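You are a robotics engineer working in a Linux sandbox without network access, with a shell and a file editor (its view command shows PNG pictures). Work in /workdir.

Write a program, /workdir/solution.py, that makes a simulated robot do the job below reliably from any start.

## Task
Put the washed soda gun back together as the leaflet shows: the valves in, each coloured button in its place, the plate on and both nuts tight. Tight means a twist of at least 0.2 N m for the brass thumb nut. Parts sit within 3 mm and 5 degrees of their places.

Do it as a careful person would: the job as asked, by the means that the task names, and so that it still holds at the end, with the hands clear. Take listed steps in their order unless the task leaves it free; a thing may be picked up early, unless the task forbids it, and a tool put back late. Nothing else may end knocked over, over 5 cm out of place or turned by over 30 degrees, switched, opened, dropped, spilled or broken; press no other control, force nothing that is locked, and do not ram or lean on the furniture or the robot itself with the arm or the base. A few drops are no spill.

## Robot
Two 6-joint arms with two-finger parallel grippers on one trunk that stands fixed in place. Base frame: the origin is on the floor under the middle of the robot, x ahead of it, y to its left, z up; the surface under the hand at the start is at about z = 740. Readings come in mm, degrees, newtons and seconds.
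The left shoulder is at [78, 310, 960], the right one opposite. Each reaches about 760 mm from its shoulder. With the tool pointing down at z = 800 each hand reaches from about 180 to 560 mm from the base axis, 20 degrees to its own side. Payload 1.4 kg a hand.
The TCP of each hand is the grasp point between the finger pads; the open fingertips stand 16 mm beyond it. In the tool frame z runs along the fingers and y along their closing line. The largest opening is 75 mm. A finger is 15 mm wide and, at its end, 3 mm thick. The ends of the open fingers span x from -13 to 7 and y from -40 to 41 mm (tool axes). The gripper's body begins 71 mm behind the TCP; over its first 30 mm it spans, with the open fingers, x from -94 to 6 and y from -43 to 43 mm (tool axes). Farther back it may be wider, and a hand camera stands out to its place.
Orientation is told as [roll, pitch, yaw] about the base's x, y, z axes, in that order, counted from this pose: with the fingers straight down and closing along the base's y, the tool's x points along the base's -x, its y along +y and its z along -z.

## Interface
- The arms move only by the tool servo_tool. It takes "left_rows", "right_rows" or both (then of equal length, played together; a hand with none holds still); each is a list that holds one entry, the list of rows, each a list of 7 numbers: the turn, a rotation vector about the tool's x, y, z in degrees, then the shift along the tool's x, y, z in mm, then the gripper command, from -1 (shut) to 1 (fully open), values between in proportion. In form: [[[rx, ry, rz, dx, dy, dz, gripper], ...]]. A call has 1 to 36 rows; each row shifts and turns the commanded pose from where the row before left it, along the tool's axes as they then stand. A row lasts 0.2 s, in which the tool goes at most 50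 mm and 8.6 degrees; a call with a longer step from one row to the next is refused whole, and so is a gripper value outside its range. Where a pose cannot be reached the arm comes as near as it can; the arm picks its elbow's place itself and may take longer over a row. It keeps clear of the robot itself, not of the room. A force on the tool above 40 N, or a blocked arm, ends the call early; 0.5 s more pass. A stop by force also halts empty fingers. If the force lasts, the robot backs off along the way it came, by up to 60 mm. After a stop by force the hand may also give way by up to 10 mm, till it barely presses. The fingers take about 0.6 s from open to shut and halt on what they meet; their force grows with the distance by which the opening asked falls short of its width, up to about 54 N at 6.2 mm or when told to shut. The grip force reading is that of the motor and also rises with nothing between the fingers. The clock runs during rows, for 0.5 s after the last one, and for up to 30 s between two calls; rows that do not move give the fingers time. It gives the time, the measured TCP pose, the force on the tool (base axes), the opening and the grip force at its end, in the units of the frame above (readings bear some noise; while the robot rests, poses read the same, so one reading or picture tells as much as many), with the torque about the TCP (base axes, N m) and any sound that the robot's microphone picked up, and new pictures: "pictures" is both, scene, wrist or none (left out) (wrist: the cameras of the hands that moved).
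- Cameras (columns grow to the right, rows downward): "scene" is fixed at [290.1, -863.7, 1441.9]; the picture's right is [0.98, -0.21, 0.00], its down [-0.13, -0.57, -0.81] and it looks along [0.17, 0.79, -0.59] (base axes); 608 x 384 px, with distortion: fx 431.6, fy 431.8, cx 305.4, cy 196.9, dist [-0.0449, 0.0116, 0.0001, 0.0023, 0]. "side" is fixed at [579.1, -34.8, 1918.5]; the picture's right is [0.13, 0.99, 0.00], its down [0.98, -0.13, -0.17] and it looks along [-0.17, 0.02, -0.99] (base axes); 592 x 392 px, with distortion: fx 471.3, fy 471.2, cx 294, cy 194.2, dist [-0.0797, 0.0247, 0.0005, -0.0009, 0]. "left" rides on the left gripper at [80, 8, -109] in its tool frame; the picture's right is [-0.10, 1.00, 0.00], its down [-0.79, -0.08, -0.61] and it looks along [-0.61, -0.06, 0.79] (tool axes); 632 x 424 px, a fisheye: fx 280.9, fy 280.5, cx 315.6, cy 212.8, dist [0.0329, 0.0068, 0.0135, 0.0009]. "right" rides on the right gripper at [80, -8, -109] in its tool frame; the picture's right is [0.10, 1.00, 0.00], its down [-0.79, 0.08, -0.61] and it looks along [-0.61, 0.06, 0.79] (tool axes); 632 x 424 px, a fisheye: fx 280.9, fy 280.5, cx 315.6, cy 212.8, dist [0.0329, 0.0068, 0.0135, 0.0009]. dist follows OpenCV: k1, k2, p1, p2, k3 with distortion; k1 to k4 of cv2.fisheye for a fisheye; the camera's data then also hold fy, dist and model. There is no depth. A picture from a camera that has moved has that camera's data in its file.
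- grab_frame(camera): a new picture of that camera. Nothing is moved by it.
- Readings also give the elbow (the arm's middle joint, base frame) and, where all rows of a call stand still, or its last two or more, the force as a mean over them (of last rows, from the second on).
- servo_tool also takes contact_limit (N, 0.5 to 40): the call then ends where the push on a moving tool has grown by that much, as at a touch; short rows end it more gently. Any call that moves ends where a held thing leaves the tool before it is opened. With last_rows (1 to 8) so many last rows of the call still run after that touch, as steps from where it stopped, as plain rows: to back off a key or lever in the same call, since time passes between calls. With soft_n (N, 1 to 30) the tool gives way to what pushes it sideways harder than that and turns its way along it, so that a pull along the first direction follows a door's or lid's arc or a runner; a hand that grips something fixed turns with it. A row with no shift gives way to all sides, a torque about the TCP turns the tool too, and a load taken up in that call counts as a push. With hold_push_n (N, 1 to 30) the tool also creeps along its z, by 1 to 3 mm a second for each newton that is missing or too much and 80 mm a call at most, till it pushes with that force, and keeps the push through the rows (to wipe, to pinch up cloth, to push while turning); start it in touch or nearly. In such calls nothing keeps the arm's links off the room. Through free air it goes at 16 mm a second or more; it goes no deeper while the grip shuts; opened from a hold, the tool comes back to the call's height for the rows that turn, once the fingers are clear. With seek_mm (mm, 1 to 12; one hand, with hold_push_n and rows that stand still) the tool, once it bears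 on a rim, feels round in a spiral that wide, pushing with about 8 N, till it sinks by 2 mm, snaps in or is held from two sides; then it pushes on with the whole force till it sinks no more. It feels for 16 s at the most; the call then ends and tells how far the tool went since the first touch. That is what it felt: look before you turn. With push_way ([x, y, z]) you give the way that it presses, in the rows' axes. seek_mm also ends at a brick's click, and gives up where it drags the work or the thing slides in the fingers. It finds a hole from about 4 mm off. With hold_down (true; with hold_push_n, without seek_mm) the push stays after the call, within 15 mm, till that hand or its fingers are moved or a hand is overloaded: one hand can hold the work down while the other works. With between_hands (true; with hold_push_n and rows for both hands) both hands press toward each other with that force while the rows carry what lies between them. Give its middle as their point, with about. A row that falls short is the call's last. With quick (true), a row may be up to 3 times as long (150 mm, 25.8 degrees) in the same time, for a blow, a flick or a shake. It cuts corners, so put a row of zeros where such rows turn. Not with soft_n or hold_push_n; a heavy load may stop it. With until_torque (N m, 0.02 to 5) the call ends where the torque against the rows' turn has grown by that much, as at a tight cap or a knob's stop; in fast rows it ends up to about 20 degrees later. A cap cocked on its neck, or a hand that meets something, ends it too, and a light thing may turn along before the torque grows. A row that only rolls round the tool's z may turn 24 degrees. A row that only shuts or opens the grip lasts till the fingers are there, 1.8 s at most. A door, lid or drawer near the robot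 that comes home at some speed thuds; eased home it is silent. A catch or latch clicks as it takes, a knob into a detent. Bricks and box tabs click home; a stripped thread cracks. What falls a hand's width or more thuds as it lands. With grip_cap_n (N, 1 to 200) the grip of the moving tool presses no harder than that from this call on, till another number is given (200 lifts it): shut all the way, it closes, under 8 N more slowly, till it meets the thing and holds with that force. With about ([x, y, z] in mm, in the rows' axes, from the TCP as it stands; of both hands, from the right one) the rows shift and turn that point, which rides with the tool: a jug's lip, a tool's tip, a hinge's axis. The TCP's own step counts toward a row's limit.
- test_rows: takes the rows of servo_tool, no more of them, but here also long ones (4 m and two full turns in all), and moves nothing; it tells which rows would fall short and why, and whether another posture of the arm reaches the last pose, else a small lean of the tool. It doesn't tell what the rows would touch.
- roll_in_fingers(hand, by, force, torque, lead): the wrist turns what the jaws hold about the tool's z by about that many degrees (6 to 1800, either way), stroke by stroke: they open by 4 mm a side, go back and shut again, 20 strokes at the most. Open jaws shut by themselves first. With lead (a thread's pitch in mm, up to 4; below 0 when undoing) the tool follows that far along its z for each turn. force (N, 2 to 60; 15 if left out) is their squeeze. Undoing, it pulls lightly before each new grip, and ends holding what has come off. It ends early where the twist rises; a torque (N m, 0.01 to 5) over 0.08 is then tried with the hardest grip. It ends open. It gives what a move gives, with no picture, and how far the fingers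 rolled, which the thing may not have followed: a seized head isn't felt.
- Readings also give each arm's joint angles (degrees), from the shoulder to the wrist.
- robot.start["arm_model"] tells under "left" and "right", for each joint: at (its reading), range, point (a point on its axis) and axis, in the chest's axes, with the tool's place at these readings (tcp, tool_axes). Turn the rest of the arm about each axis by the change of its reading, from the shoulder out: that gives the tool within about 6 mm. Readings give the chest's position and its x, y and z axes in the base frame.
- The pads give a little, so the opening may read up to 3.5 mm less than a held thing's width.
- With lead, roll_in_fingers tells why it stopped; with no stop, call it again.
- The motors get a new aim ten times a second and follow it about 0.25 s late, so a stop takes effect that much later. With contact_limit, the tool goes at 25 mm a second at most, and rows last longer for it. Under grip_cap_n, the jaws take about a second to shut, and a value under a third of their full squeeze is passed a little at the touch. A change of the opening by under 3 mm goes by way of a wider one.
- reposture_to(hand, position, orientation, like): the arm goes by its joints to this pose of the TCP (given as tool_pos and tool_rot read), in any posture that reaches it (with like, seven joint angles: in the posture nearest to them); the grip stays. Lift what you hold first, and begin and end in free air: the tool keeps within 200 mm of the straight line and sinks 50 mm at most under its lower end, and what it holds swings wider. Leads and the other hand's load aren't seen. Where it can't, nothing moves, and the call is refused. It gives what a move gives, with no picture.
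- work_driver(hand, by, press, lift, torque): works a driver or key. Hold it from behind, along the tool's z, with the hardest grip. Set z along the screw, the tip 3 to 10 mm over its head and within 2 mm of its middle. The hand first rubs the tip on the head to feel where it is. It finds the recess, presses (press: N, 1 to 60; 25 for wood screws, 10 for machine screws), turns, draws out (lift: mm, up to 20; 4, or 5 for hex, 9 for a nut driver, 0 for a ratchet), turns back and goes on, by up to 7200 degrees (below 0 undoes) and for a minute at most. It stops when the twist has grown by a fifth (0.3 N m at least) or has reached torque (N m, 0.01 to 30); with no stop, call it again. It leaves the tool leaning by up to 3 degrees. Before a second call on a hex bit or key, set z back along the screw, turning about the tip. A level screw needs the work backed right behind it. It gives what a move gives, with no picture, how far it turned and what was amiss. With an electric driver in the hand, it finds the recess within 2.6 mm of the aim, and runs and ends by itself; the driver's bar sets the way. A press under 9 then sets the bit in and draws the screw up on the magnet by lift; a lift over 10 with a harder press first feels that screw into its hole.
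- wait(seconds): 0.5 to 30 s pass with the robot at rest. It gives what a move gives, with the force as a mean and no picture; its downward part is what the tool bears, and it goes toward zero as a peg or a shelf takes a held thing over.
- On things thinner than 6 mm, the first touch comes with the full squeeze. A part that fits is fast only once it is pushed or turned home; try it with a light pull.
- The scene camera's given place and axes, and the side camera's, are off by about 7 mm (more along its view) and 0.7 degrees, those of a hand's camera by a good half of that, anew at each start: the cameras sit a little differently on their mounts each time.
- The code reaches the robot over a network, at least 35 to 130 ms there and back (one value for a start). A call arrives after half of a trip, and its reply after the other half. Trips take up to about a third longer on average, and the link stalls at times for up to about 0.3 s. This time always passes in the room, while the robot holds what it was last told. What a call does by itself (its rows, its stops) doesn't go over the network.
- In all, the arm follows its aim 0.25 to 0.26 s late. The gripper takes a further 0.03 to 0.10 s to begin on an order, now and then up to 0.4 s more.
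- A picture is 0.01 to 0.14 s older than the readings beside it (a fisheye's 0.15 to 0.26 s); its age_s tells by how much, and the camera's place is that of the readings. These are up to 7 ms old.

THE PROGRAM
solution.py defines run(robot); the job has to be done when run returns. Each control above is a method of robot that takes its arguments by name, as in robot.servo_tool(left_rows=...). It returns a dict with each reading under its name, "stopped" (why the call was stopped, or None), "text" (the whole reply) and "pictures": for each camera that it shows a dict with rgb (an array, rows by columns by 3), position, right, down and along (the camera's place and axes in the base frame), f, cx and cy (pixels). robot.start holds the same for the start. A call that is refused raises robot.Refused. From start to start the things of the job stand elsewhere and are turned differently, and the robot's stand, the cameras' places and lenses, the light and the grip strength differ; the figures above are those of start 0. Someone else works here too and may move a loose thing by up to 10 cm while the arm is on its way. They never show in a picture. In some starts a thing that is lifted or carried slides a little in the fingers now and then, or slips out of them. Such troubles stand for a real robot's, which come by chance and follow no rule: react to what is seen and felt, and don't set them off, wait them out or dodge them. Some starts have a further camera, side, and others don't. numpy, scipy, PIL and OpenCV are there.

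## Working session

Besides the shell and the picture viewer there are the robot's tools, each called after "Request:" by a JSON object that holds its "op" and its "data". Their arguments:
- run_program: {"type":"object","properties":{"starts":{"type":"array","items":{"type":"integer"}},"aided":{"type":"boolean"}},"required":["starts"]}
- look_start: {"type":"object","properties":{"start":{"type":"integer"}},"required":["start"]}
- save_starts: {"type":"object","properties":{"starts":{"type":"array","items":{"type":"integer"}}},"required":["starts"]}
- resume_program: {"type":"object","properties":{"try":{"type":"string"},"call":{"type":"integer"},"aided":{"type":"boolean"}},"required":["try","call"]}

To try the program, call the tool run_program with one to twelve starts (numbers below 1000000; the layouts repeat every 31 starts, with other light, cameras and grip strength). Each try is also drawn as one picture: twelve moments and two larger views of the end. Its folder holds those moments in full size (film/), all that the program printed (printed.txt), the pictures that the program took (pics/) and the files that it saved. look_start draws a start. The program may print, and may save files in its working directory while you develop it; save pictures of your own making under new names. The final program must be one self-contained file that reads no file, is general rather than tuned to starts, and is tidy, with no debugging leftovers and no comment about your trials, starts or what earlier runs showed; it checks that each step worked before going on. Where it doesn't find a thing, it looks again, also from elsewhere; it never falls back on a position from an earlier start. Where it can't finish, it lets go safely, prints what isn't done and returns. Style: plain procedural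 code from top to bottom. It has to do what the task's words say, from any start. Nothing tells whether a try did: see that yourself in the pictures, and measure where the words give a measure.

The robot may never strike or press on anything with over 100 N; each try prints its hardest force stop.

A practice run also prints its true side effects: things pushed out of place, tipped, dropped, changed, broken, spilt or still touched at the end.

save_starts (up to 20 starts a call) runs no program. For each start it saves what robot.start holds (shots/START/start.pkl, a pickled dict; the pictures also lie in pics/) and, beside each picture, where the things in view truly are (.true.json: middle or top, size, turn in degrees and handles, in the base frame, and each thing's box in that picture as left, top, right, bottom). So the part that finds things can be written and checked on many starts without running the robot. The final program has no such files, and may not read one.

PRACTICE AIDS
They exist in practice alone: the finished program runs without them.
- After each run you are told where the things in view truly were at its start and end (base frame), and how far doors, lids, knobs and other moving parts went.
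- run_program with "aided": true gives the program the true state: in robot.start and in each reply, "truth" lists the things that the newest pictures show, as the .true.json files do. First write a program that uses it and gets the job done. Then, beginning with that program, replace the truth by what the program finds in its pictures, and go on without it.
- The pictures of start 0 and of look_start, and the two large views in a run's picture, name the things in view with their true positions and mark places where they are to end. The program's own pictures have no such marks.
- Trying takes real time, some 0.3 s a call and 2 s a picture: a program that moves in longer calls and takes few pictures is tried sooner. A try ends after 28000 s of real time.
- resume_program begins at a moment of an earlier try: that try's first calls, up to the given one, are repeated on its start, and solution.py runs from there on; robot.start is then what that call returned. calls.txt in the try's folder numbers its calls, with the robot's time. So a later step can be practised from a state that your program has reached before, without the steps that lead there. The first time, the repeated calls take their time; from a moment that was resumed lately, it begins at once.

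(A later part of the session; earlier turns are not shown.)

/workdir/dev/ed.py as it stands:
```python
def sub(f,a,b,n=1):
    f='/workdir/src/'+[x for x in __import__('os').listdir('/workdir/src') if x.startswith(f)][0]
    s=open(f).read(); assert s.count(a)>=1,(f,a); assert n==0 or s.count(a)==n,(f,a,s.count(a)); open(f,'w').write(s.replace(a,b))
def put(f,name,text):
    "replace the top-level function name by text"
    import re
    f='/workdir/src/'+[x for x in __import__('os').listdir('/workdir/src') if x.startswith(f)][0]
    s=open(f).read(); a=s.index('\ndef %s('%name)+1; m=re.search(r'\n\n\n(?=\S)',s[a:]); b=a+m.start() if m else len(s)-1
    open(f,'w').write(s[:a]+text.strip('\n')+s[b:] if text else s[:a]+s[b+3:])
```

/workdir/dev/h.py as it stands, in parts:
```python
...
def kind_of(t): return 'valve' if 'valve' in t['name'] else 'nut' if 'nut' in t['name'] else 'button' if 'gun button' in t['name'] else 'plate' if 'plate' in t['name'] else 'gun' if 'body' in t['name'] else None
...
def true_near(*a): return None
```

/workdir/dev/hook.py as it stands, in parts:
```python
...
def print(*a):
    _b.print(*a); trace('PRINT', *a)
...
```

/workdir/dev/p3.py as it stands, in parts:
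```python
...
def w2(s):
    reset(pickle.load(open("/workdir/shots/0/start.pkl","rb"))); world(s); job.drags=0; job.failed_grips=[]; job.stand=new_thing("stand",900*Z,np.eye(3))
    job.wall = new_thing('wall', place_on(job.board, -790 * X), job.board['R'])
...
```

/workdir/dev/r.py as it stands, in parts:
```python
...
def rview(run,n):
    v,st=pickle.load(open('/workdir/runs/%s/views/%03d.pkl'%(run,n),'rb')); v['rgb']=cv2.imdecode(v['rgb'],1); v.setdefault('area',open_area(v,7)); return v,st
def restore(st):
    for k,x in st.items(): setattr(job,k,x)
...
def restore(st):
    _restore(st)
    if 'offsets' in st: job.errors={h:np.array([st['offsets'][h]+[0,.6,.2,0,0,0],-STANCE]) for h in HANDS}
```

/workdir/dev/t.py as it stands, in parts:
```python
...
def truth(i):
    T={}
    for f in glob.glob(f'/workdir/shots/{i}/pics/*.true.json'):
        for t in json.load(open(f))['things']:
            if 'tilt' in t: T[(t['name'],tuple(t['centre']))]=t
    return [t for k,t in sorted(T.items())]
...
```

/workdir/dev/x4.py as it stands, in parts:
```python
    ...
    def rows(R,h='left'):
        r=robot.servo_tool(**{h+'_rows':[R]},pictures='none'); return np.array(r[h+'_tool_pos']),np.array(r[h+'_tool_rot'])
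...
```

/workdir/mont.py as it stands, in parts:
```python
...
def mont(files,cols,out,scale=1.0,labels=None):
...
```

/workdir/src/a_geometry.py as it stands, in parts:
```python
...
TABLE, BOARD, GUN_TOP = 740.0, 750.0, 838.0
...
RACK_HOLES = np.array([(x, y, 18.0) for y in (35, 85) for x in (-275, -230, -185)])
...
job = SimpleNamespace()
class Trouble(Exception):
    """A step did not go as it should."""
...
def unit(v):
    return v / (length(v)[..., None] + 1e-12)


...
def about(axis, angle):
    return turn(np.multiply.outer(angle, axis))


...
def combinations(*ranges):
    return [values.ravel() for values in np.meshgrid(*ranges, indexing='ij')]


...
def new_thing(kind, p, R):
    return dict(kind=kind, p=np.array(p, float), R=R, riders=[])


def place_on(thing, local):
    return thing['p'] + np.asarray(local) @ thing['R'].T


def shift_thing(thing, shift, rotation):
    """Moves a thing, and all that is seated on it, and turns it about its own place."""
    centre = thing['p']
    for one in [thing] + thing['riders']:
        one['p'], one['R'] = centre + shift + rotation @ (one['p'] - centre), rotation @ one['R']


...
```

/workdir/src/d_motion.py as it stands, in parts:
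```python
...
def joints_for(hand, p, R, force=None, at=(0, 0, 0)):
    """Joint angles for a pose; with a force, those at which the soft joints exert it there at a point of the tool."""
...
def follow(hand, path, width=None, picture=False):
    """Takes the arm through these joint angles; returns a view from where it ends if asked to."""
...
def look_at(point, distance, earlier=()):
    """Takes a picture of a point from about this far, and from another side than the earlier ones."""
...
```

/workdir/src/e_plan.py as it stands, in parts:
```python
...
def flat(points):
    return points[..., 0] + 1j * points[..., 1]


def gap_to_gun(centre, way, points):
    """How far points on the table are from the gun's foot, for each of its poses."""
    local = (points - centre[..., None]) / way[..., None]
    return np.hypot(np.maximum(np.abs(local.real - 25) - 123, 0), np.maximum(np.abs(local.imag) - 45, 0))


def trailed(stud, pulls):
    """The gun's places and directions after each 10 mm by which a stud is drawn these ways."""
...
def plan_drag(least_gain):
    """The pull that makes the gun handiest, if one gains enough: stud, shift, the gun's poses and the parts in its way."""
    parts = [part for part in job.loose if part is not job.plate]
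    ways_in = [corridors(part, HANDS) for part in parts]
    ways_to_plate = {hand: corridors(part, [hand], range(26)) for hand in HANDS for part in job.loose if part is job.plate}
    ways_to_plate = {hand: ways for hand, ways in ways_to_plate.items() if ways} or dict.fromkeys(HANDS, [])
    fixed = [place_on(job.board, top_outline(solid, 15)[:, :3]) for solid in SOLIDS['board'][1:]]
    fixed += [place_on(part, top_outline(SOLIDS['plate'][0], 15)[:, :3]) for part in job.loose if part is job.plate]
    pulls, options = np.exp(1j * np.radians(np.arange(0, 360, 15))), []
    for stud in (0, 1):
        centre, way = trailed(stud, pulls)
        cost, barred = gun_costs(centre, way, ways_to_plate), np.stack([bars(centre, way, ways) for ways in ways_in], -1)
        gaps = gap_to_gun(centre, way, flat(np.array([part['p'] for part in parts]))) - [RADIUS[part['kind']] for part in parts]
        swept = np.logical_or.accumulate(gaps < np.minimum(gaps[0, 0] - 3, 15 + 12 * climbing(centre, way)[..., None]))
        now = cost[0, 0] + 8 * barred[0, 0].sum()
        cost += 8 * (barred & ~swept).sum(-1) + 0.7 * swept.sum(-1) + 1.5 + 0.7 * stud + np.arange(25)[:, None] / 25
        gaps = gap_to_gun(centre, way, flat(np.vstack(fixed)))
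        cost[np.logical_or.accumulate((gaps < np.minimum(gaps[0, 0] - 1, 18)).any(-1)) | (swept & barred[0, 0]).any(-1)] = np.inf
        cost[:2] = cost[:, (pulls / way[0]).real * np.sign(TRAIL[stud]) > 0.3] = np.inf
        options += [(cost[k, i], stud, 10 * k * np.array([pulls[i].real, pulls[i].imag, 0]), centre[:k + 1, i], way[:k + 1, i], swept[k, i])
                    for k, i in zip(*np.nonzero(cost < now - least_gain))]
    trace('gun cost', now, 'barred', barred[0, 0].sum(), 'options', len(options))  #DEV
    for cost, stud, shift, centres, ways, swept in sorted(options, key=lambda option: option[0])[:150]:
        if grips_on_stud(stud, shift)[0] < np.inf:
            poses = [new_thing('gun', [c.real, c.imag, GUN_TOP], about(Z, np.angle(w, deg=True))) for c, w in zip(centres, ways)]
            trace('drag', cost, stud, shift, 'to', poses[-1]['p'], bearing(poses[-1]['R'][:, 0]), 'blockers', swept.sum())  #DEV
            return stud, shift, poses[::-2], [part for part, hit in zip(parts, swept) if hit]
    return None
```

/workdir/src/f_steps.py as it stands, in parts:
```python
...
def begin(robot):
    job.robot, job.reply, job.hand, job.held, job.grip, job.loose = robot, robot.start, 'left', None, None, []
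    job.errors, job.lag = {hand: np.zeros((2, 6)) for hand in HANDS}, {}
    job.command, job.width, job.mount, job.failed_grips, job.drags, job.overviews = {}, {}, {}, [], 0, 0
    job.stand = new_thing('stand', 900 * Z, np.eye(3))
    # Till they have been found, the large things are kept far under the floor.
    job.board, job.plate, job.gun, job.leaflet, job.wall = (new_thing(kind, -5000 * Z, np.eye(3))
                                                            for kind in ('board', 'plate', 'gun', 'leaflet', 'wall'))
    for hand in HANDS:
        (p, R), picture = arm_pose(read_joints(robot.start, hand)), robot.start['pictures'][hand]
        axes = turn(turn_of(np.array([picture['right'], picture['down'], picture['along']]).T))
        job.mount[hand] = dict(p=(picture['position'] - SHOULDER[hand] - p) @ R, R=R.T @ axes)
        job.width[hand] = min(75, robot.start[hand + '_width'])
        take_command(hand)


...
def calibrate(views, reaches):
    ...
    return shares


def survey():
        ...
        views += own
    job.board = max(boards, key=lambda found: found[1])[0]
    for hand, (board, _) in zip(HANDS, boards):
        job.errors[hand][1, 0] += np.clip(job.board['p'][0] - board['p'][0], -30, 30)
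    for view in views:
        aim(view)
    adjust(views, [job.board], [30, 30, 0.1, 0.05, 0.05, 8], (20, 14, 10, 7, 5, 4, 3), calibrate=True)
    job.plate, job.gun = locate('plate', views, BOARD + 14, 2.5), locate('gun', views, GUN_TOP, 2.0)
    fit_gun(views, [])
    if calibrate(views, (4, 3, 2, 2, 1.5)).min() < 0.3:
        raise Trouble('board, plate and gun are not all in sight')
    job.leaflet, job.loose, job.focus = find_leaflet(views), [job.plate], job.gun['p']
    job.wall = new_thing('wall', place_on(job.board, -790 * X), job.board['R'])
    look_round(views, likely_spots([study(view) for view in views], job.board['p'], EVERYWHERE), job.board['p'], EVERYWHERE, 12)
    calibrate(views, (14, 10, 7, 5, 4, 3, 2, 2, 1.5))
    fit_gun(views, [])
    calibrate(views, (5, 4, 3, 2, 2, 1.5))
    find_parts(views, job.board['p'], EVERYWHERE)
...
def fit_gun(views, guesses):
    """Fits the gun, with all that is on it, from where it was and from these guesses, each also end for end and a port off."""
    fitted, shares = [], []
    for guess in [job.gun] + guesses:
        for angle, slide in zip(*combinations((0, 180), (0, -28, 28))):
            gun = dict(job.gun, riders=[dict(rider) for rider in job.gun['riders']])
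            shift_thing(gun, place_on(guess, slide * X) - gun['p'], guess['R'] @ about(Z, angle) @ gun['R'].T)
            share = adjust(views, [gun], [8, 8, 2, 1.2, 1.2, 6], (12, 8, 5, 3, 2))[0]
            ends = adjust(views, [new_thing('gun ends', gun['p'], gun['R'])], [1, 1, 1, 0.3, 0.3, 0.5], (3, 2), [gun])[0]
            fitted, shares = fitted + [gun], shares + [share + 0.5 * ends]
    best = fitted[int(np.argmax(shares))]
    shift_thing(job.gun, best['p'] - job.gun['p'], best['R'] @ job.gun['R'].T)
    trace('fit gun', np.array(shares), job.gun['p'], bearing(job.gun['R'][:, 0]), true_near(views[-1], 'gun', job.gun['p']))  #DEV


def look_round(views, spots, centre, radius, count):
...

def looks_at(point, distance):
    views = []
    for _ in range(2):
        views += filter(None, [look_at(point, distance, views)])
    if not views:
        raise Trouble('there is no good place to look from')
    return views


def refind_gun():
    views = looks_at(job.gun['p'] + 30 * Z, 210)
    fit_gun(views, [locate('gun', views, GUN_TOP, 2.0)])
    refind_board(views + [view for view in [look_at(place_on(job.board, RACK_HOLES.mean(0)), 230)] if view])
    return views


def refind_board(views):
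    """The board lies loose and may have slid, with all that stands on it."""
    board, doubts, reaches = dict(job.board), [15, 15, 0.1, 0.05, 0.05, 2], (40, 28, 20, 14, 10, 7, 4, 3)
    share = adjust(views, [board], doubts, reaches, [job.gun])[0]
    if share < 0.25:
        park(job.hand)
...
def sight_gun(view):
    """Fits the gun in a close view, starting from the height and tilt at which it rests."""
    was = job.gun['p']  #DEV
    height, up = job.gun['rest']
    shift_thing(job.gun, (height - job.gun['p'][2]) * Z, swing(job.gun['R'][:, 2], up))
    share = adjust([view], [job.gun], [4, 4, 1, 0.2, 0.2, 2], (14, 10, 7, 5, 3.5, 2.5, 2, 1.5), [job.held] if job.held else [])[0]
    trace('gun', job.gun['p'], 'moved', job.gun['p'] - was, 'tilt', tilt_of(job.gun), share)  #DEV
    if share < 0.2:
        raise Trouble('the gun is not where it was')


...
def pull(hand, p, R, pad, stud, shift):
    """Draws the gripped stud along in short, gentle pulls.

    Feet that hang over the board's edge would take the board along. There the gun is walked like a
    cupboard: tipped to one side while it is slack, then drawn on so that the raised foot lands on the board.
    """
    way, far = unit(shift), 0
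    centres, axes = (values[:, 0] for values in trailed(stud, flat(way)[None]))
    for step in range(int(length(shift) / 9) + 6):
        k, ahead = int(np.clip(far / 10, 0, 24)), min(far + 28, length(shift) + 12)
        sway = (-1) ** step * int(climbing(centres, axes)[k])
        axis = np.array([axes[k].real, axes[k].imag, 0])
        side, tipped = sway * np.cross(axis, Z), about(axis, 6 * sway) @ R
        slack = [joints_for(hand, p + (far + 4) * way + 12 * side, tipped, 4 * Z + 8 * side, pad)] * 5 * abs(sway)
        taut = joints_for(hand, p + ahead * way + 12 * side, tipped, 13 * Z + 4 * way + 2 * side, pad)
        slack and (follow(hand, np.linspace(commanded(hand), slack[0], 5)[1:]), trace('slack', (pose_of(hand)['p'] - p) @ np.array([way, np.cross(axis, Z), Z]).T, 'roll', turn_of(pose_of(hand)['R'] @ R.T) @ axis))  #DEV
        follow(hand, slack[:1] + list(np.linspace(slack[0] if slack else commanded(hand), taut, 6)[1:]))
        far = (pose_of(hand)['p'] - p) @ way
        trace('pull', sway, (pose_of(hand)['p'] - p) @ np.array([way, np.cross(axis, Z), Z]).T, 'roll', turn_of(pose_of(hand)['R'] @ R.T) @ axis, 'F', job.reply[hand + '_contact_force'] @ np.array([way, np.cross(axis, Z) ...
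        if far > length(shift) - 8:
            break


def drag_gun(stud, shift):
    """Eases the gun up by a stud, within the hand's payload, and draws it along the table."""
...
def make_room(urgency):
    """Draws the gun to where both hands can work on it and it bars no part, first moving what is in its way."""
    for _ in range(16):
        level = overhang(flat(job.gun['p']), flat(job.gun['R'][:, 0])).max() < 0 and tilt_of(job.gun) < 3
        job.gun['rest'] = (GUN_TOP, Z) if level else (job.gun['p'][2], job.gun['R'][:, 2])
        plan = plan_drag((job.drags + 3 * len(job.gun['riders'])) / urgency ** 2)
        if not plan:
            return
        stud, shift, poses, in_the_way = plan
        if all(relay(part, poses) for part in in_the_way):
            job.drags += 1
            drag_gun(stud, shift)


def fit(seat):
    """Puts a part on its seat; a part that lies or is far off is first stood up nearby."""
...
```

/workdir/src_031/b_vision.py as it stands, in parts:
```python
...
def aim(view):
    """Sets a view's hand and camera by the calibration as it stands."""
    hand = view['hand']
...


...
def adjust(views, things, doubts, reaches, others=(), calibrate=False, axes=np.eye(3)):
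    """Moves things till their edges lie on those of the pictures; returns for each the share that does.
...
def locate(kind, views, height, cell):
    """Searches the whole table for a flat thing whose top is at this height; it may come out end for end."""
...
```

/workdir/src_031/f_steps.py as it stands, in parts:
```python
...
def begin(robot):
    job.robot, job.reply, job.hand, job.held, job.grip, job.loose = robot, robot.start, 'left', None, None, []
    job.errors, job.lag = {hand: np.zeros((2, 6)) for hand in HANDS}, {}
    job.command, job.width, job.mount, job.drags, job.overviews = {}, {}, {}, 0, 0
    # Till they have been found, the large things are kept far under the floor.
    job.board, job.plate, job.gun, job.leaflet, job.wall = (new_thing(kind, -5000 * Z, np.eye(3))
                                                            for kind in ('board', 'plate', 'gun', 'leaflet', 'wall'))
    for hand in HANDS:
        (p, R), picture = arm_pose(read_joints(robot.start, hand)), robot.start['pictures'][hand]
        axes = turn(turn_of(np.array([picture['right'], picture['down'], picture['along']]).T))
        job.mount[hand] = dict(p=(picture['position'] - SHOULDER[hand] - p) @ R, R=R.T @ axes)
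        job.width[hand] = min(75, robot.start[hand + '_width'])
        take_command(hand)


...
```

View /workdir/v/a.png

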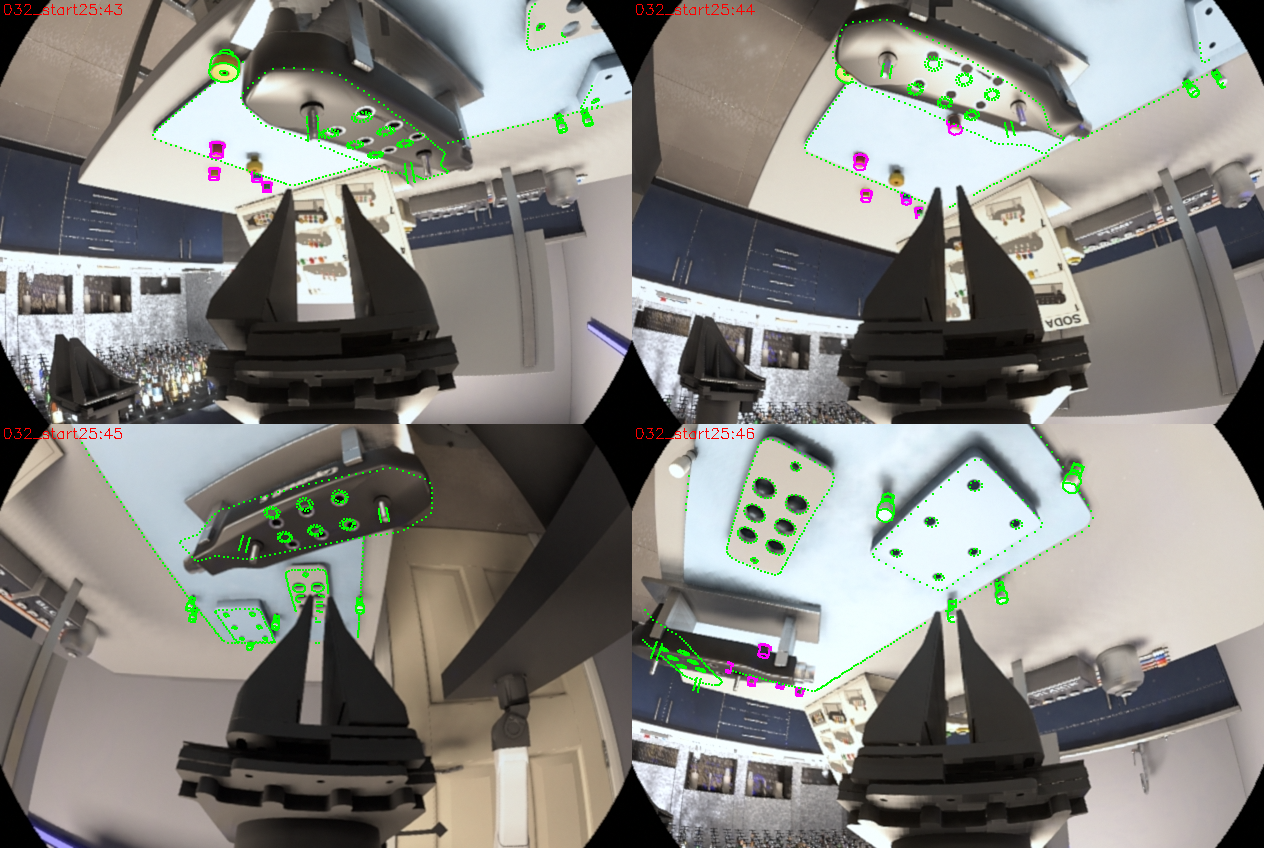

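```bash
cd /workdir; cat > dev/st5.py <<'EOF'
import re,sys,glob,numpy as np
def vec(s): return np.array([float(x) for x in s.replace(',',' ').split()])
G={}; rows=[]
for f in sorted(sum([glob.glob('/workdir/runs/%s_start*/log.txt'%r) for r in sys.argv[1:]],[])):
    step='-'; v=0; name=f.split('/')[3]
    for l in open(f):
        if '  view ' in l: v=int(l.split()[-1])
        m=re.search(r'STEP (.*)',l)
        if m: step='button' if 'button' in m[1] else m[1].split()[0]
        m=re.search(r'fit gun \[(.*?)\] \[(.*?)\] (\S+) .*yaw., (\S+)\)',l)
        if m:
            s=vec(m[1]); e=(float(m[3])-float(m[4])+180)%360-180
            rows.append((name,v,step,len(s),s.max(),s[:6].max(),round(e)))
        m=re.search(r' gun \[.*moved.* (\S+)$',l)
        if m: G.setdefault(step,[]).append((float(m[1]),name,v))
for k,x in G.items():
    s=np.array([a[0] for a in x if a[1]!='032_start25']); print(k,len(s),np.percentile(s,[0,1,5,25,50,95]).round(2),sorted(a for a in x if a[1]!='032_start25')[:3])
print(len(rows)); 
for r in sorted(rows,key=lambda r:r[4])[:22]: print(r)
print([r for r in rows if abs(r[-1])>3 and r[1]>10])
print('guess failed',[(r[0],r[1]) for r in rows if r[3]==12 and r[5]<r[4]-.1])
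EOF
python dev/st5.py 031 032 | sed 's/np.float64//g'
```

```text
- 47 [0.55 0.56 0.58 0.68 0.74 0.87] [(0.55, '032_start6', 28), (0.57, '031_start7', 28), (0.57, '032_start12', 38)]
valve 783 [0.45 0.47 0.5  0.56 0.61 0.79] [(0.45, '031_start7', 111), (0.46, '031_start7', 102), (0.47, '031_start7', 83)]
button 666 [0.32 0.46 0.49 0.55 0.6  0.72] [(0.32, '031_start26', 163), (0.44, '032_start6', 122), (0.45, '031_start7', 178)]
plate 61 [0.43 0.44 0.48 0.54 0.56 0.68] [(0.43, '031_start7', 184), (0.44, '031_start3', 257), (0.44, '032_start6', 146)]
nut 217 [0.54 0.55 0.57 0.61 0.65 0.72] [(0.54, '031_start26', 229), (0.55, '031_start2', 266), (0.55, '031_start2', 267)]
tightening 40 [0.61 0.61 0.62 0.64 0.67 0.71] [(0.61, '031_start7', 197), (0.61, '032_start6', 172), (0.62, '031_start9', 238)]
126
('032_start25', 45, '-', 12, (0.3), (0.23), 91)
('031_start13', 101, 'valve', 12, (0.56), (0.56), 0)
('032_start20', 67, '-', 12, (0.61), (0.61), -1)
('032_start12', 22, '-', 6, (0.62), (0.62), -1)
('031_start7', 10, '-', 6, (0.63), (0.63), 0)
('032_start25', 10, '-', 6, (0.64), (0.64), 0)
('031_start1', 22, '-', 6, (0.66), (0.66), 0)
('031_start18', 22, '-', 6, (0.66), (0.66), 0)
('031_start7', 22, '-', 6, (0.66), (0.66), 0)
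('032_start19', 22, '-', 6, (0.66), (0.66), 0)
('032_start25', 123, 'valve', 12, (0.66), (0.66), 0)
('031_start24', 22, '-', 6, (0.67), (0.67), 0)
('031_start7', 31, '-', 12, (0.67), (0.65), 0)
('031_start9', 22, '-', 6, (0.67), (0.67), 0)
('032_start19', 10, '-', 6, (0.67), (0.67), 0)
('031_start5', 22, '-', 6, (0.68), (0.68), 0)
('031_start9', 10, '-', 6, (0.68), (0.68), 0)
('032_start20', 10, '-', 6, (0.68), (0.68), 0)
('031_start1', 10, '-', 6, (0.69), (0.69), 0)
('031_start18', 132, 'button', 12, (0.69), (0.69), -1)
('031_start18', 139, 'button', 12, (0.69), (0.69), -1)
('032_start1', 10, '-', 6, (0.69), (0.69), 0)
[('032_start25', 45, '-', 12, (0.3), (0.23), 91)]
guess failed [('031_start0', 52), ('031_start13', 56), ('031_start2', 45), ('031_start2', 61), ('031_start3', 66), ('031_start3', 71), ('031_start5', 26), ('031_start8', 38), ('031_start8', 43), ('031_start9', 79), ('032_start12', 41), ('032_start18', 31), ('032_start19', 36), ('032_start25', 74), ('032_start28', 35)]
```

```bash
cd /workdir/dev; cat > g3.py <<'EOF'
from r import *
cases=[('032_start25',45),('031_start13',101),('032_start20',67),('031_start0',52),('031_start13',56),('031_start2',45),('031_start3',66),('031_start5',26),('031_start8',38),('031_start9',79),('032_start12',41),('032_start18',31),('032_start19',36),('032_start25',74),('032_start28',35)]
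def fit1(views,guess,reaches=(12,8,5,3,2)):
    out=[]
    for angle, slide in zip(*combinations((0, 180), (0, -28, 28))):
        gun = dict(job.gun, riders=[dict(rider) for rider in job.gun['riders']])
        shift_thing(gun, place_on(guess, slide * X) - gun['p'], guess['R'] @ about(Z, angle) @ gun['R'].T)
        share = adjust(views, [gun], [8, 8, 2, 1.2, 1.2, 6], reaches)[0]
        ends = adjust(views, [new_thing('gun ends', gun['p'], gun['R'])], [1, 1, 1, 0.3, 0.3, 0.5], (3, 2), [gun])[0]
        out.append(share+.5*ends)
    return round(max(out),2)
for run,n in cases:
    V=[rview(run,k) for k in (n-1,n)]; restore(V[1][1]); views=[v for v,_ in V]
    for v in views: aim(v)
    t=time.time()
    print(run,n,'guess',fit1(views,job.gun),'wide',fit1(views,job.gun,(24,17,12,8,5,3,2)),'all',fit1(views,locate('gun',views,GUN_TOP,2.)),'each',[fit1(views,locate('gun',[v],GUN_TOP,2.)) for v in views],'low',fit1(views,locate('gun',views,GUN_TOP-2,2.)),round(time.time()-t),flush=True)
EOF
python g3.py | sed 's/np.float64//g'
```

```text
032_start25 45 guess 0.23 wide 0.58 all 0.3 each [(0.09), (0.78)] low 0.81 5
031_start13 101 guess 0.56 wide 0.52 all 0.23 each [(0.17), (0.61)] low 0.59 6
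032_start20 67 guess 0.61 wide 0.61 all 0.61 each [(0.24), (0.61)] low 0.62 5
031_start0 52 guess 0.27 wide 0.69 all 0.72 each [(0.72), (0.72)] low 0.71 6
031_start13 56 guess 0.18 wide 1.01 all 1.0 each [(1.0), (1.0)] low 1.0 5
031_start2 45 guess 0.62 wide 0.91 all 0.91 each [(0.91), (0.91)] low 0.91 5
031_start3 66 guess 0.19 wide 0.59 all 0.78 each [(0.13), (0.78)] low 0.78 5
031_start5 26 guess 0.14 wide 0.13 all 0.94 each [(0.94), (0.94)] low 0.94 7
031_start8 38 guess 0.16 wide 0.14 all 0.91 each [(0.91), (0.9)] low 0.91 5
031_start9 79 guess 0.2 wide 0.81 all 0.86 each [(0.86), (0.86)] low 0.86 5
032_start12 41 guess 0.27 wide 0.84 all 0.85 each [(0.85), (0.85)] low 0.85 6
032_start18 31 guess 0.16 wide 0.84 all 0.88 each [(0.88), (0.88)] low 0.88 6
032_start19 36 guess 0.35 wide 0.63 all 0.98 each [(0.98), (0.98)] low 0.97 6
032_start25 74 guess 0.38 wide 0.36 all 0.7 each [(0.52), (0.68)] low 0.3 7
032_start28 35 guess 0.18 wide 0.34 all 1.05 each [(1.05), (1.06)] low 1.06 6
```

```bash
cd /workdir; ./lg 032_start25 1448 1575 ' spot \| \. \|look round\|lower miss\|held sc\|FOUND\|take miss' | grep -v " put \| gun \[" | sed "s/'gun va', //; s/moved \[[^]]*\]//; s/'yaw'.*//; s/yaw.*//" | cut -c1-150 | sed -n '1,34p;$p'; ./lg 032_start25 1448 1575 | grep " gun \[" | sed -n '1p;5p;10p'; ./lg 032_start25 1572 1750 ' spot \| \. \|look round\|lower miss\|held sc\|take miss' | head -8
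```

```text
v204 1448/707 seated 0.6 ([440.0, -6.0, 833.0], 'tilt', 1, 
v204 1448/707 STEP valve 4
v204 1448/707 RELAY valve [685.61 213.46 753.46] 0.01 left -4.63 40.0
v205 1458/708 sight valve [682.2 213.77 753.22]  tilt 0.02 0.85 reverse 0.24 ([685.0, 206.0, 753.0], 'tilt', 0, 
v206 1461/708 sight valve [687.63 212.47 753.23]  tilt 0.02 0.93 reverse 0.2 ([685.0, 206.0, 753.0], 'tilt', 0, 
v207 1465/708 sight valve [687.25 212.97 753.18]  tilt 0.02 0.93 reverse 0.19 ([685.0, 206.0, 753.0], 'tilt', 0, 
v208 1468/709 held [10.62 0.39 20.82] axis [-0.65 -0. -0.76]  0 at [686.79 212.74 787.27] ([685.0, 205.0, 786.0], 'tilt', 2, 
v208 1468/709 set down 1.76 [400. 300. 763.5] 0.68
v210 1484/709 sight valve [397.42 300.28 763.24]  tilt 0.01 0.9 reverse 0.32 ([398.0, 294.0, 763.0], 'tilt', 0, 
v210 1484/710 FIT valve_4 [397.42 300.28 763.24] left 1.32 15.0 0.06
v211 1487/710 sight valve [396.68 301.12 763.19]  tilt 0.01 0.73 reverse 0.18 ([398.0, 294.0, 763.0], 'tilt', 0, 
v212 1490/710 sight valve [397.33 300.41 763.06]  tilt 0.01 0.82 reverse 0.21 ([398.0, 294.0, 763.0], 'tilt', 0, 
v213 1494/711 held [4.11 0.28 23.26] axis [-0.27 -0. -0.96]  0 at [397.91 299.67 799.59] ([399.0, 294.0, 800.0], 'tilt', 1, 
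v214 1498/711 held [3.78 0.24 23.1] axis [-0.28 -0. -0.96]  0 at [388.94 -38.17 880.06] ([388.0, -45.0, 881.0], 'tilt', 3, 
v215 1502/711 held [3.88 0.28 23.16] axis [-0.28 -0. -0.96]  0 at [390.59 -35.56 858.76] ([390.0, -42.0, 860.0], 'tilt', 4, 
v215 1502/711 off seat [-8.82 1.14] over entry 12.14 tilt 0.23 
v216 1505/711 held [3.96 0.23 23.24] axis [-0.28 -0. -0.96]  0 at [392.43 -37.67 859.] ([392.0, -44.0, 860.0], 'tilt', 4, 
v216 1505/712 off seat [-12.27 0.94] over entry 12.09 tilt 1.29 
v217 1510/712 held [4.01 0.23 23.28] axis [-0.28 -0. -0.96]  0 at [391.56 -35.8 858.79] ([391.0, -42.0, 860.0], 'tilt', 5, 
v217 1510/712 off seat [-10.14 1.44] over entry 12.03 tilt 1.31 
v218 1515/712 held [4.03 0.19 23.3] axis [-0.29 -0. -0.96]  0 at [391.38 -36.08 858.82] ([391.0, -43.0, 860.0], 'tilt', 4, 
v218 1515/712 off seat [-10.49 0.9] over entry 11.95 tilt 1.14 
v219 1520/712 held [4.03 0.22 23.33] axis [-0.29 -0. -0.96]  0 at [390.27 -34.7 858.85] ([390.0, -41.0, 860.0], 'tilt', 4, 
v219 1520/712 off seat [-8.8 1.25] over entry 11.91 tilt 0.93 
v220 1524/712 held [4.06 0.15 23.35] axis [-0.29 -0. -0.96]  0 at [391.85 -36.65 858.73] ([391.0, -43.0, 860.0], 'tilt', 5, 
v220 1524/712 off seat [-10.93 0.86] over entry 11.92 tilt 1.08 
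v221 1529/712 held [4.06 0.11 23.38] axis [-0.3 -0. -0.96]  0 at [391.03 -36.92 858.63] ([391.0, -43.0, 860.0], 'tilt', 5, 
v221 1529/712 off seat [-10.95 0.18] over entry 11.9 tilt 1.29 
v222 1533/712 held [4.04 0.13 23.4] axis [-0.3 -0. -0.95]  0 at [388.19 -33.94 858.51] ([388.0, -40.0, 860.0], 'tilt', 5, 
v222 1533/713 off seat [-6.77 0.47] over entry 11.76 tilt 0.93 
v223 1538/713 held [4.04 0.1 23.43] axis [-0.3 -0. -0.95]  0 at [393.76 -39.46 858.64] ([393.0, -46.0, 860.0], 'tilt', 5, 
v223 1538/713 off seat [-14.33 0.24] over entry 11.9 tilt 1.23 
v224 1543/713 held [4.05 0.09 23.47] axis [-0.3 -0. -0.95]  0 at [391.55 -36.29 858.53] ([392.0, -42.0, 860.0], 'tilt', 5, 
v224 1543/713 off seat [-10.95 1.47] over entry 11.75 tilt 1.05 
v230 1573/714 set down 1.79 [400. 300. 763.55] 1.35
v204 1448/707 gun [416.05 -18.75 835.65] moved [-0.04 0.52 0.08] tilt 1.41 0.67
v217 1510/712 gun [415.97 -18.35 833.86] moved [0.49 -0.08 -0.17] tilt 1.37 0.57
v222 1533/713 gun [415.84 -18.24 833.85] moved [0.01 0.03 0.02] tilt 1.38 0.57
v 1572/714 PRINT valve 4: the valve does not go on
v 1573/714 set down 1.79 [400. 300. 763.55] 1.35
v232 1585/715 sight valve [399.24 301.51 763.39] moved [0.35 -0.28 -0.07] tilt 0.01 0.78 reverse 0.22 ('gun va', [401.0, 295.0, 763.0], 'tilt', 0, 'yaw', 42.0)
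v234 1597/718 fit gun [0.82 0.42 0.41 0.39 0.25 0.26 0.19 0.19 0.1 0.27 0.17 0.15] [415.51 -17.89 834.17] 8.36 ('soda g', [442.0, -20.0, 804.0], 'tilt', 1, 'yaw', 8.0)
v235 1607/718 board moved [-2.85 0.29 -0.03] [-0.01 0.01 0.25] 0.37 3
v235 1607/719 ADOPT valve 4
v237 1619/721 refind plate [(0.8001461286005425), (0.4062130263418512), (0.3328296558713088), (0.14680731634373628)] [449.48 159.86 760.51] 0.12
v257 1744/805 FOUND valve [398.64 302.37 763.42] tilt 0.01 -115.71 0.7 [-0.04 0. -0.45]
```

```bash
cd /workdir; ./lg 032_start25 2107 2280 ' spot \| \. \|look round\|lower miss\|held sc\|FOUND\|take miss' | sed "s/'button', //; s/moved \[[^]]*\]//" | cut -c1-170 | sed -n '1,34p;100,$p'
```

```text
v341 2107/841 gun [416.61 -17.74 834.32]  tilt 1.2 0.49
v341 2107/841 seated 0.28 ('orange', [445.0, -34.0, 846.0], 'tilt', 1, 'yaw', 58.0) ('soda g', [442.0, -20.0, 804.0], 'tilt', 1, 'yaw', 8.0)
v341 2107/841 STEP plate
v341 2107/841 FIT plate [449.48 159.86 760.51] left -89.79 15.0 0.71
v342 2111/842 plate [449.68 161.91 760.26] True ([450.0, 155.0, 761.0], 'tilt', 0, 'yaw', -90.0)
v343 2114/842 plate [449.59 160.4 760.39] True ([450.0, 155.0, 761.0], 'tilt', 0, 'yaw', -90.0)
v344 2118/842 held [0.14 -0.09 13.44] axis [-0.25 -0.01 -0.97]  0.74 at [447.24 161.3 793.64] ([447.0, 155.0, 794.0], 'tilt', 0, 'yaw', -90.0)
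v345 2123/843 held [0.01 -0.08 13.77] axis [-0.25 -0.01 -0.97]  0.79 at [406.55 38.32 888.41] ([406.0, 32.0, 890.0], 'tilt', 1, 'yaw', 8.0)
v345 2123/843 gun [416.77 -17.89 834.32]  tilt 1.2 0.44
v346 2127/843 held [-0.01 -0.13 13.68] axis [-0.25 -0.02 -0.97]  0.8 at [414.99 -16.11 865.42] ([414.0, -22.0, 867.0], 'tilt', 0, 'yaw', 9.0)
v346 2127/843 off seat [-5.28 1.57] over entry 5.61 tilt 0.69 yaw 0.28
v346 2130/843 put 0 arm miss [-0.1 -0.38 -7.33]
v347 2131/844 held [0.02 -0.13 13.61] axis [-0.26 -0.02 -0.97]  0.8 at [417.03 -17.45 860.03] ([416.0, -23.0, 861.0], 'tilt', 1, 'yaw', 9.0)
v347 2131/844 off seat [-5.73 -0.35] over entry 0.21 tilt 0.43 yaw 0.15
v348 2135/844 held [0.05 -0.1 13.7] axis [-0.26 -0.01 -0.97]  0.77 at [405.02 35.86 889.17] ([404.0, 29.0, 891.0], 'tilt', 1, 'yaw', 9.0)
v348 2135/844 gun [418.33 -17.32 833.8]  tilt 1.15 0.41
v349 2139/845 held [0. -0.11 13.67] axis [-0.26 -0.02 -0.97]  0.79 at [416.8 -15.87 866.29] ([416.0, -22.0, 868.0], 'tilt', 0, 'yaw', 9.0)
v349 2139/845 off seat [-5.96 1.14] over entry 6.99 tilt 0.57 yaw 0.18
v349 2142/845 put 0 arm miss [0.6 -0.16 -8.03]
v350 2143/845 held [-0.01 -0.14 13.65] axis [-0.26 -0.02 -0.96]  0.8 at [417.76 -16.55 860.06] ([417.0, -23.0, 861.0], 'tilt', 1, 'yaw', 9.0)
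v350 2143/845 off seat [-5.21 0.25] over entry 0.77 tilt 0.12 yaw -0.05
v351 2147/845 held [0.04 -0.1 13.71] axis [-0.26 -0.02 -0.96]  0.78 at [405.8 37.62 888.79] ([405.0, 30.0, 891.0], 'tilt', 1, 'yaw', 9.0)
v351 2147/846 gun [416.85 -16.77 834.43]  tilt 1.2 0.45
v352 2151/846 held [-0.01 -0.13 13.68] axis [-0.26 -0.02 -0.96]  0.8 at [415.44 -13.46 863.99] ([414.0, -21.0, 865.0], 'tilt', 0, 'yaw', 9.0)
v352 2151/846 off seat [-5.55 3.04] over entry 4.06 tilt 0.9 yaw 0.37
v352 2154/846 put 0 arm miss [-1.06 0.54 -7.31]
v353 2155/846 held [-0.02 -0.13 13.65] axis [-0.27 -0.02 -0.96]  0.8 at [416.93 -17.38 859.98] ([416.0, -23.0, 861.0], 'tilt', 1, 'yaw', 9.0)
v353 2155/846 off seat [-5.45 -1.24] over entry 0.06 tilt 0.14 yaw 0.14
v354 2159/847 held [0.02 -0.11 13.74] axis [-0.27 -0.02 -0.96]  0.78 at [405.71 37.87 889.51] ([405.0, 31.0, 891.0], 'tilt', 1, 'yaw', 9.0)
v354 2159/847 gun [416.54 -16.63 834.72]  tilt 1.19 0.45
v355 2163/847 held [0.03 -0.11 13.63] axis [-0.27 -0.02 -0.96]  0.78 at [414.44 -14.07 867.1] ([414.0, -21.0, 868.0], 'tilt', 0, 'yaw', 9.0)
v355 2163/847 off seat [-5.69 2.43] over entry 6.88 tilt 0.91 yaw 0.24
v355 2166/847 put 1.2 arm miss [-0.48 -0.1 -6.11]
v356 2167/847 held [0.04 -0.12 13.63] axis [-0.26 -0.02 -0.97]  0.8 at [415.64 -16.37 859.06] ([415.0, -23.0, 861.0], 'tilt', 2, 'yaw', 9.0)
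v384 2276/858 off seat [0.73 0.75] over entry -18.12 tilt 0.76 yaw -0.09
v384 2276/858 home 3 aside -0.68 high 0.0 along -1.4
v385 2279/858 gun [415.44 -17.1 835.38]  tilt 1.14 0.61
v385 2279/858 seated 0.28 ([414.0, -24.0, 842.0], 'tilt', 1, 'yaw', 8.0) ('soda g', [442.0, -20.0, 804.0], 'tilt', 1, 'yaw', 8.0)
v385 2279/858 STEP nut 1
v385 2279/859 FIT nut_1 [361.97 -146.16 750.84] right 382.31 10.0 0.06
```

```bash
cd /workdir/dev; python - <<'EOF'
from ed import *
sub('f','''    """Fits the gun, with all that is on it, from where it was and from these guesses, each also end for end and a port off."""''',
'''    """Fits the gun, with all that is on it, from where it was and from these guesses, each also end for end and a port off.

    Tells whether the best of these fits is a good one.
    """''')
sub('f','''true_near(views[-1], 'gun', job.gun['p']))  #DEV
''','''true_near(views[-1], 'gun', job.gun['p']))  #DEV
    return max(shares) > 0.48
''')
sub('f','''    fit_gun(views, [])
    calibrate(views, (5, 4''','''    if not fit_gun(views, [locate('gun', views, GUN_TOP, 2.0)]):
        raise Trouble('the gun is not in sight')
    calibrate(views, (5, 4''')
put('f','looks_at','''
def looks_at(point, distance, earlier=()):
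    views = []
    for _ in range(2):
        views += filter(None, [look_at(point, distance, [*earlier, *views])])
    if not views:
        raise Trouble('there is no good place to look from')
    return views
''')
put('f','refind_gun','''
def refind_gun():
    """Finds the gun anew, from further sides if need be, and then the board; returns the views that show the gun."""
    earlier = []
    for distance in (210, 260, 210):
        views = looks_at(job.gun['p'] + 30 * Z, distance, earlier)
        if fit_gun(views, [locate('gun', some, GUN_TOP, 2.0) for some in (views, views[:1], views[-1:])]):
            refind_board(views + [view for view in [look_at(place_on(job.board, RACK_HOLES.mean(0)), 230)] if view])
            return views
        earlier += views
    raise Trouble('the gun is not in sight')
''')
sub('f',"    if share < 0.2:\n        raise Trouble('the gun is not","    if share < 0.28:\n        raise Trouble('the gun is not")
# pulls
sub('f','''    centres, axes = (values[:, 0] for values in trailed(stud, flat(way)[None]))
''','''    centres, axes = (values[:, 0] for values in trailed(stud, flat(way)[None]))
    follow(hand, [joints_for(hand, p, R, force * Z, pad) for force in (3, 6, 9)])
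''')
sub('f',"job.failed_grips, job.drags, job.overviews = {}, {}, {}, [], 0, 0","job.drags, job.overviews = {}, {}, {}, 0, 0\n    job.failed_grips, job.failed_pulls = [], []")
sub('f','''            job.drags += 1
            drag_gun(stud, shift)
''','''            job.drags += 1
            job.failed_pulls.append((stud, flat(unit(shift))))
            drag_gun(stud, shift)
            job.failed_pulls.pop()
''')
sub('e','''        gaps = gap_to_gun(centre, way, flat(np.vstack(fixed)))
''','''        cost += sum(10 * (np.abs(pulls - pull) < 0.4) for failed, pull in job.failed_pulls if failed == stud)
        gaps = gap_to_gun(centre, way, flat(np.vstack(fixed)))
''')
EOF
sed -i 's/job.failed_grips=\[\];/job.failed_grips=[]; job.failed_pulls=[];/' p3.py
rm -f ../v/a.png; python - <<'EOF'
from p3 import *
ims=[]
for s in (4,21,27):
    print(s,[(kind_of(t) or t['name'],t['centre'],t['tilt'],t['yaw']) for t in tt.truth(s) if t['centre'][0]>590 or kind_of(t) in('gun','plate')])
    ims.append(cv2.imread(glob.glob('/workdir/shots/%d/pics/*scene.png'%s)[0]))
    f=glob.glob('/workdir/shots/%d/pics/*side.png'%s)
    ims.append(cv2.resize(cv2.imread(f[0]),ims[0].shape[1::-1]) if f else 0*ims[0])
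mont(ims,2,'/workdir/v/a.png')
EOF
```

```text
4 [('plate', [450.0, 155.0, 761.0], 0, -90.0), ('button', [707.0, -93.0, 748.0], 180, -157.0), ('gun', [585.0, 3.0, 805.0], 0, -90.0)]
21 [('button', [599.0, -246.0, 758.0], 0, -147.0), ('nut', [724.0, -44.0, 751.0], 0, 127.0), ('plate', [440.0, 77.0, 761.0], 0, -89.0), ('button', [653.0, -222.0, 758.0], 0, 89.0), ('valve', [633.0, 139.0, 763.0], 0, -139.0), ('valve', [677.0, 72.0, 745.0], 83, 73.0), ('gun', [578.0, -72.0, 805.0], 0, -89.0)]
27 [('plate', [400.0, 55.0, 761.0], 0, -90.0), ('valve', [608.0, 215.0, 763.0], 0, -122.0), ('valve', [638.0, 87.0, 745.0], 83, 72.0), ('gun', [599.0, -76.0, 805.0], 0, 86.0)]
```

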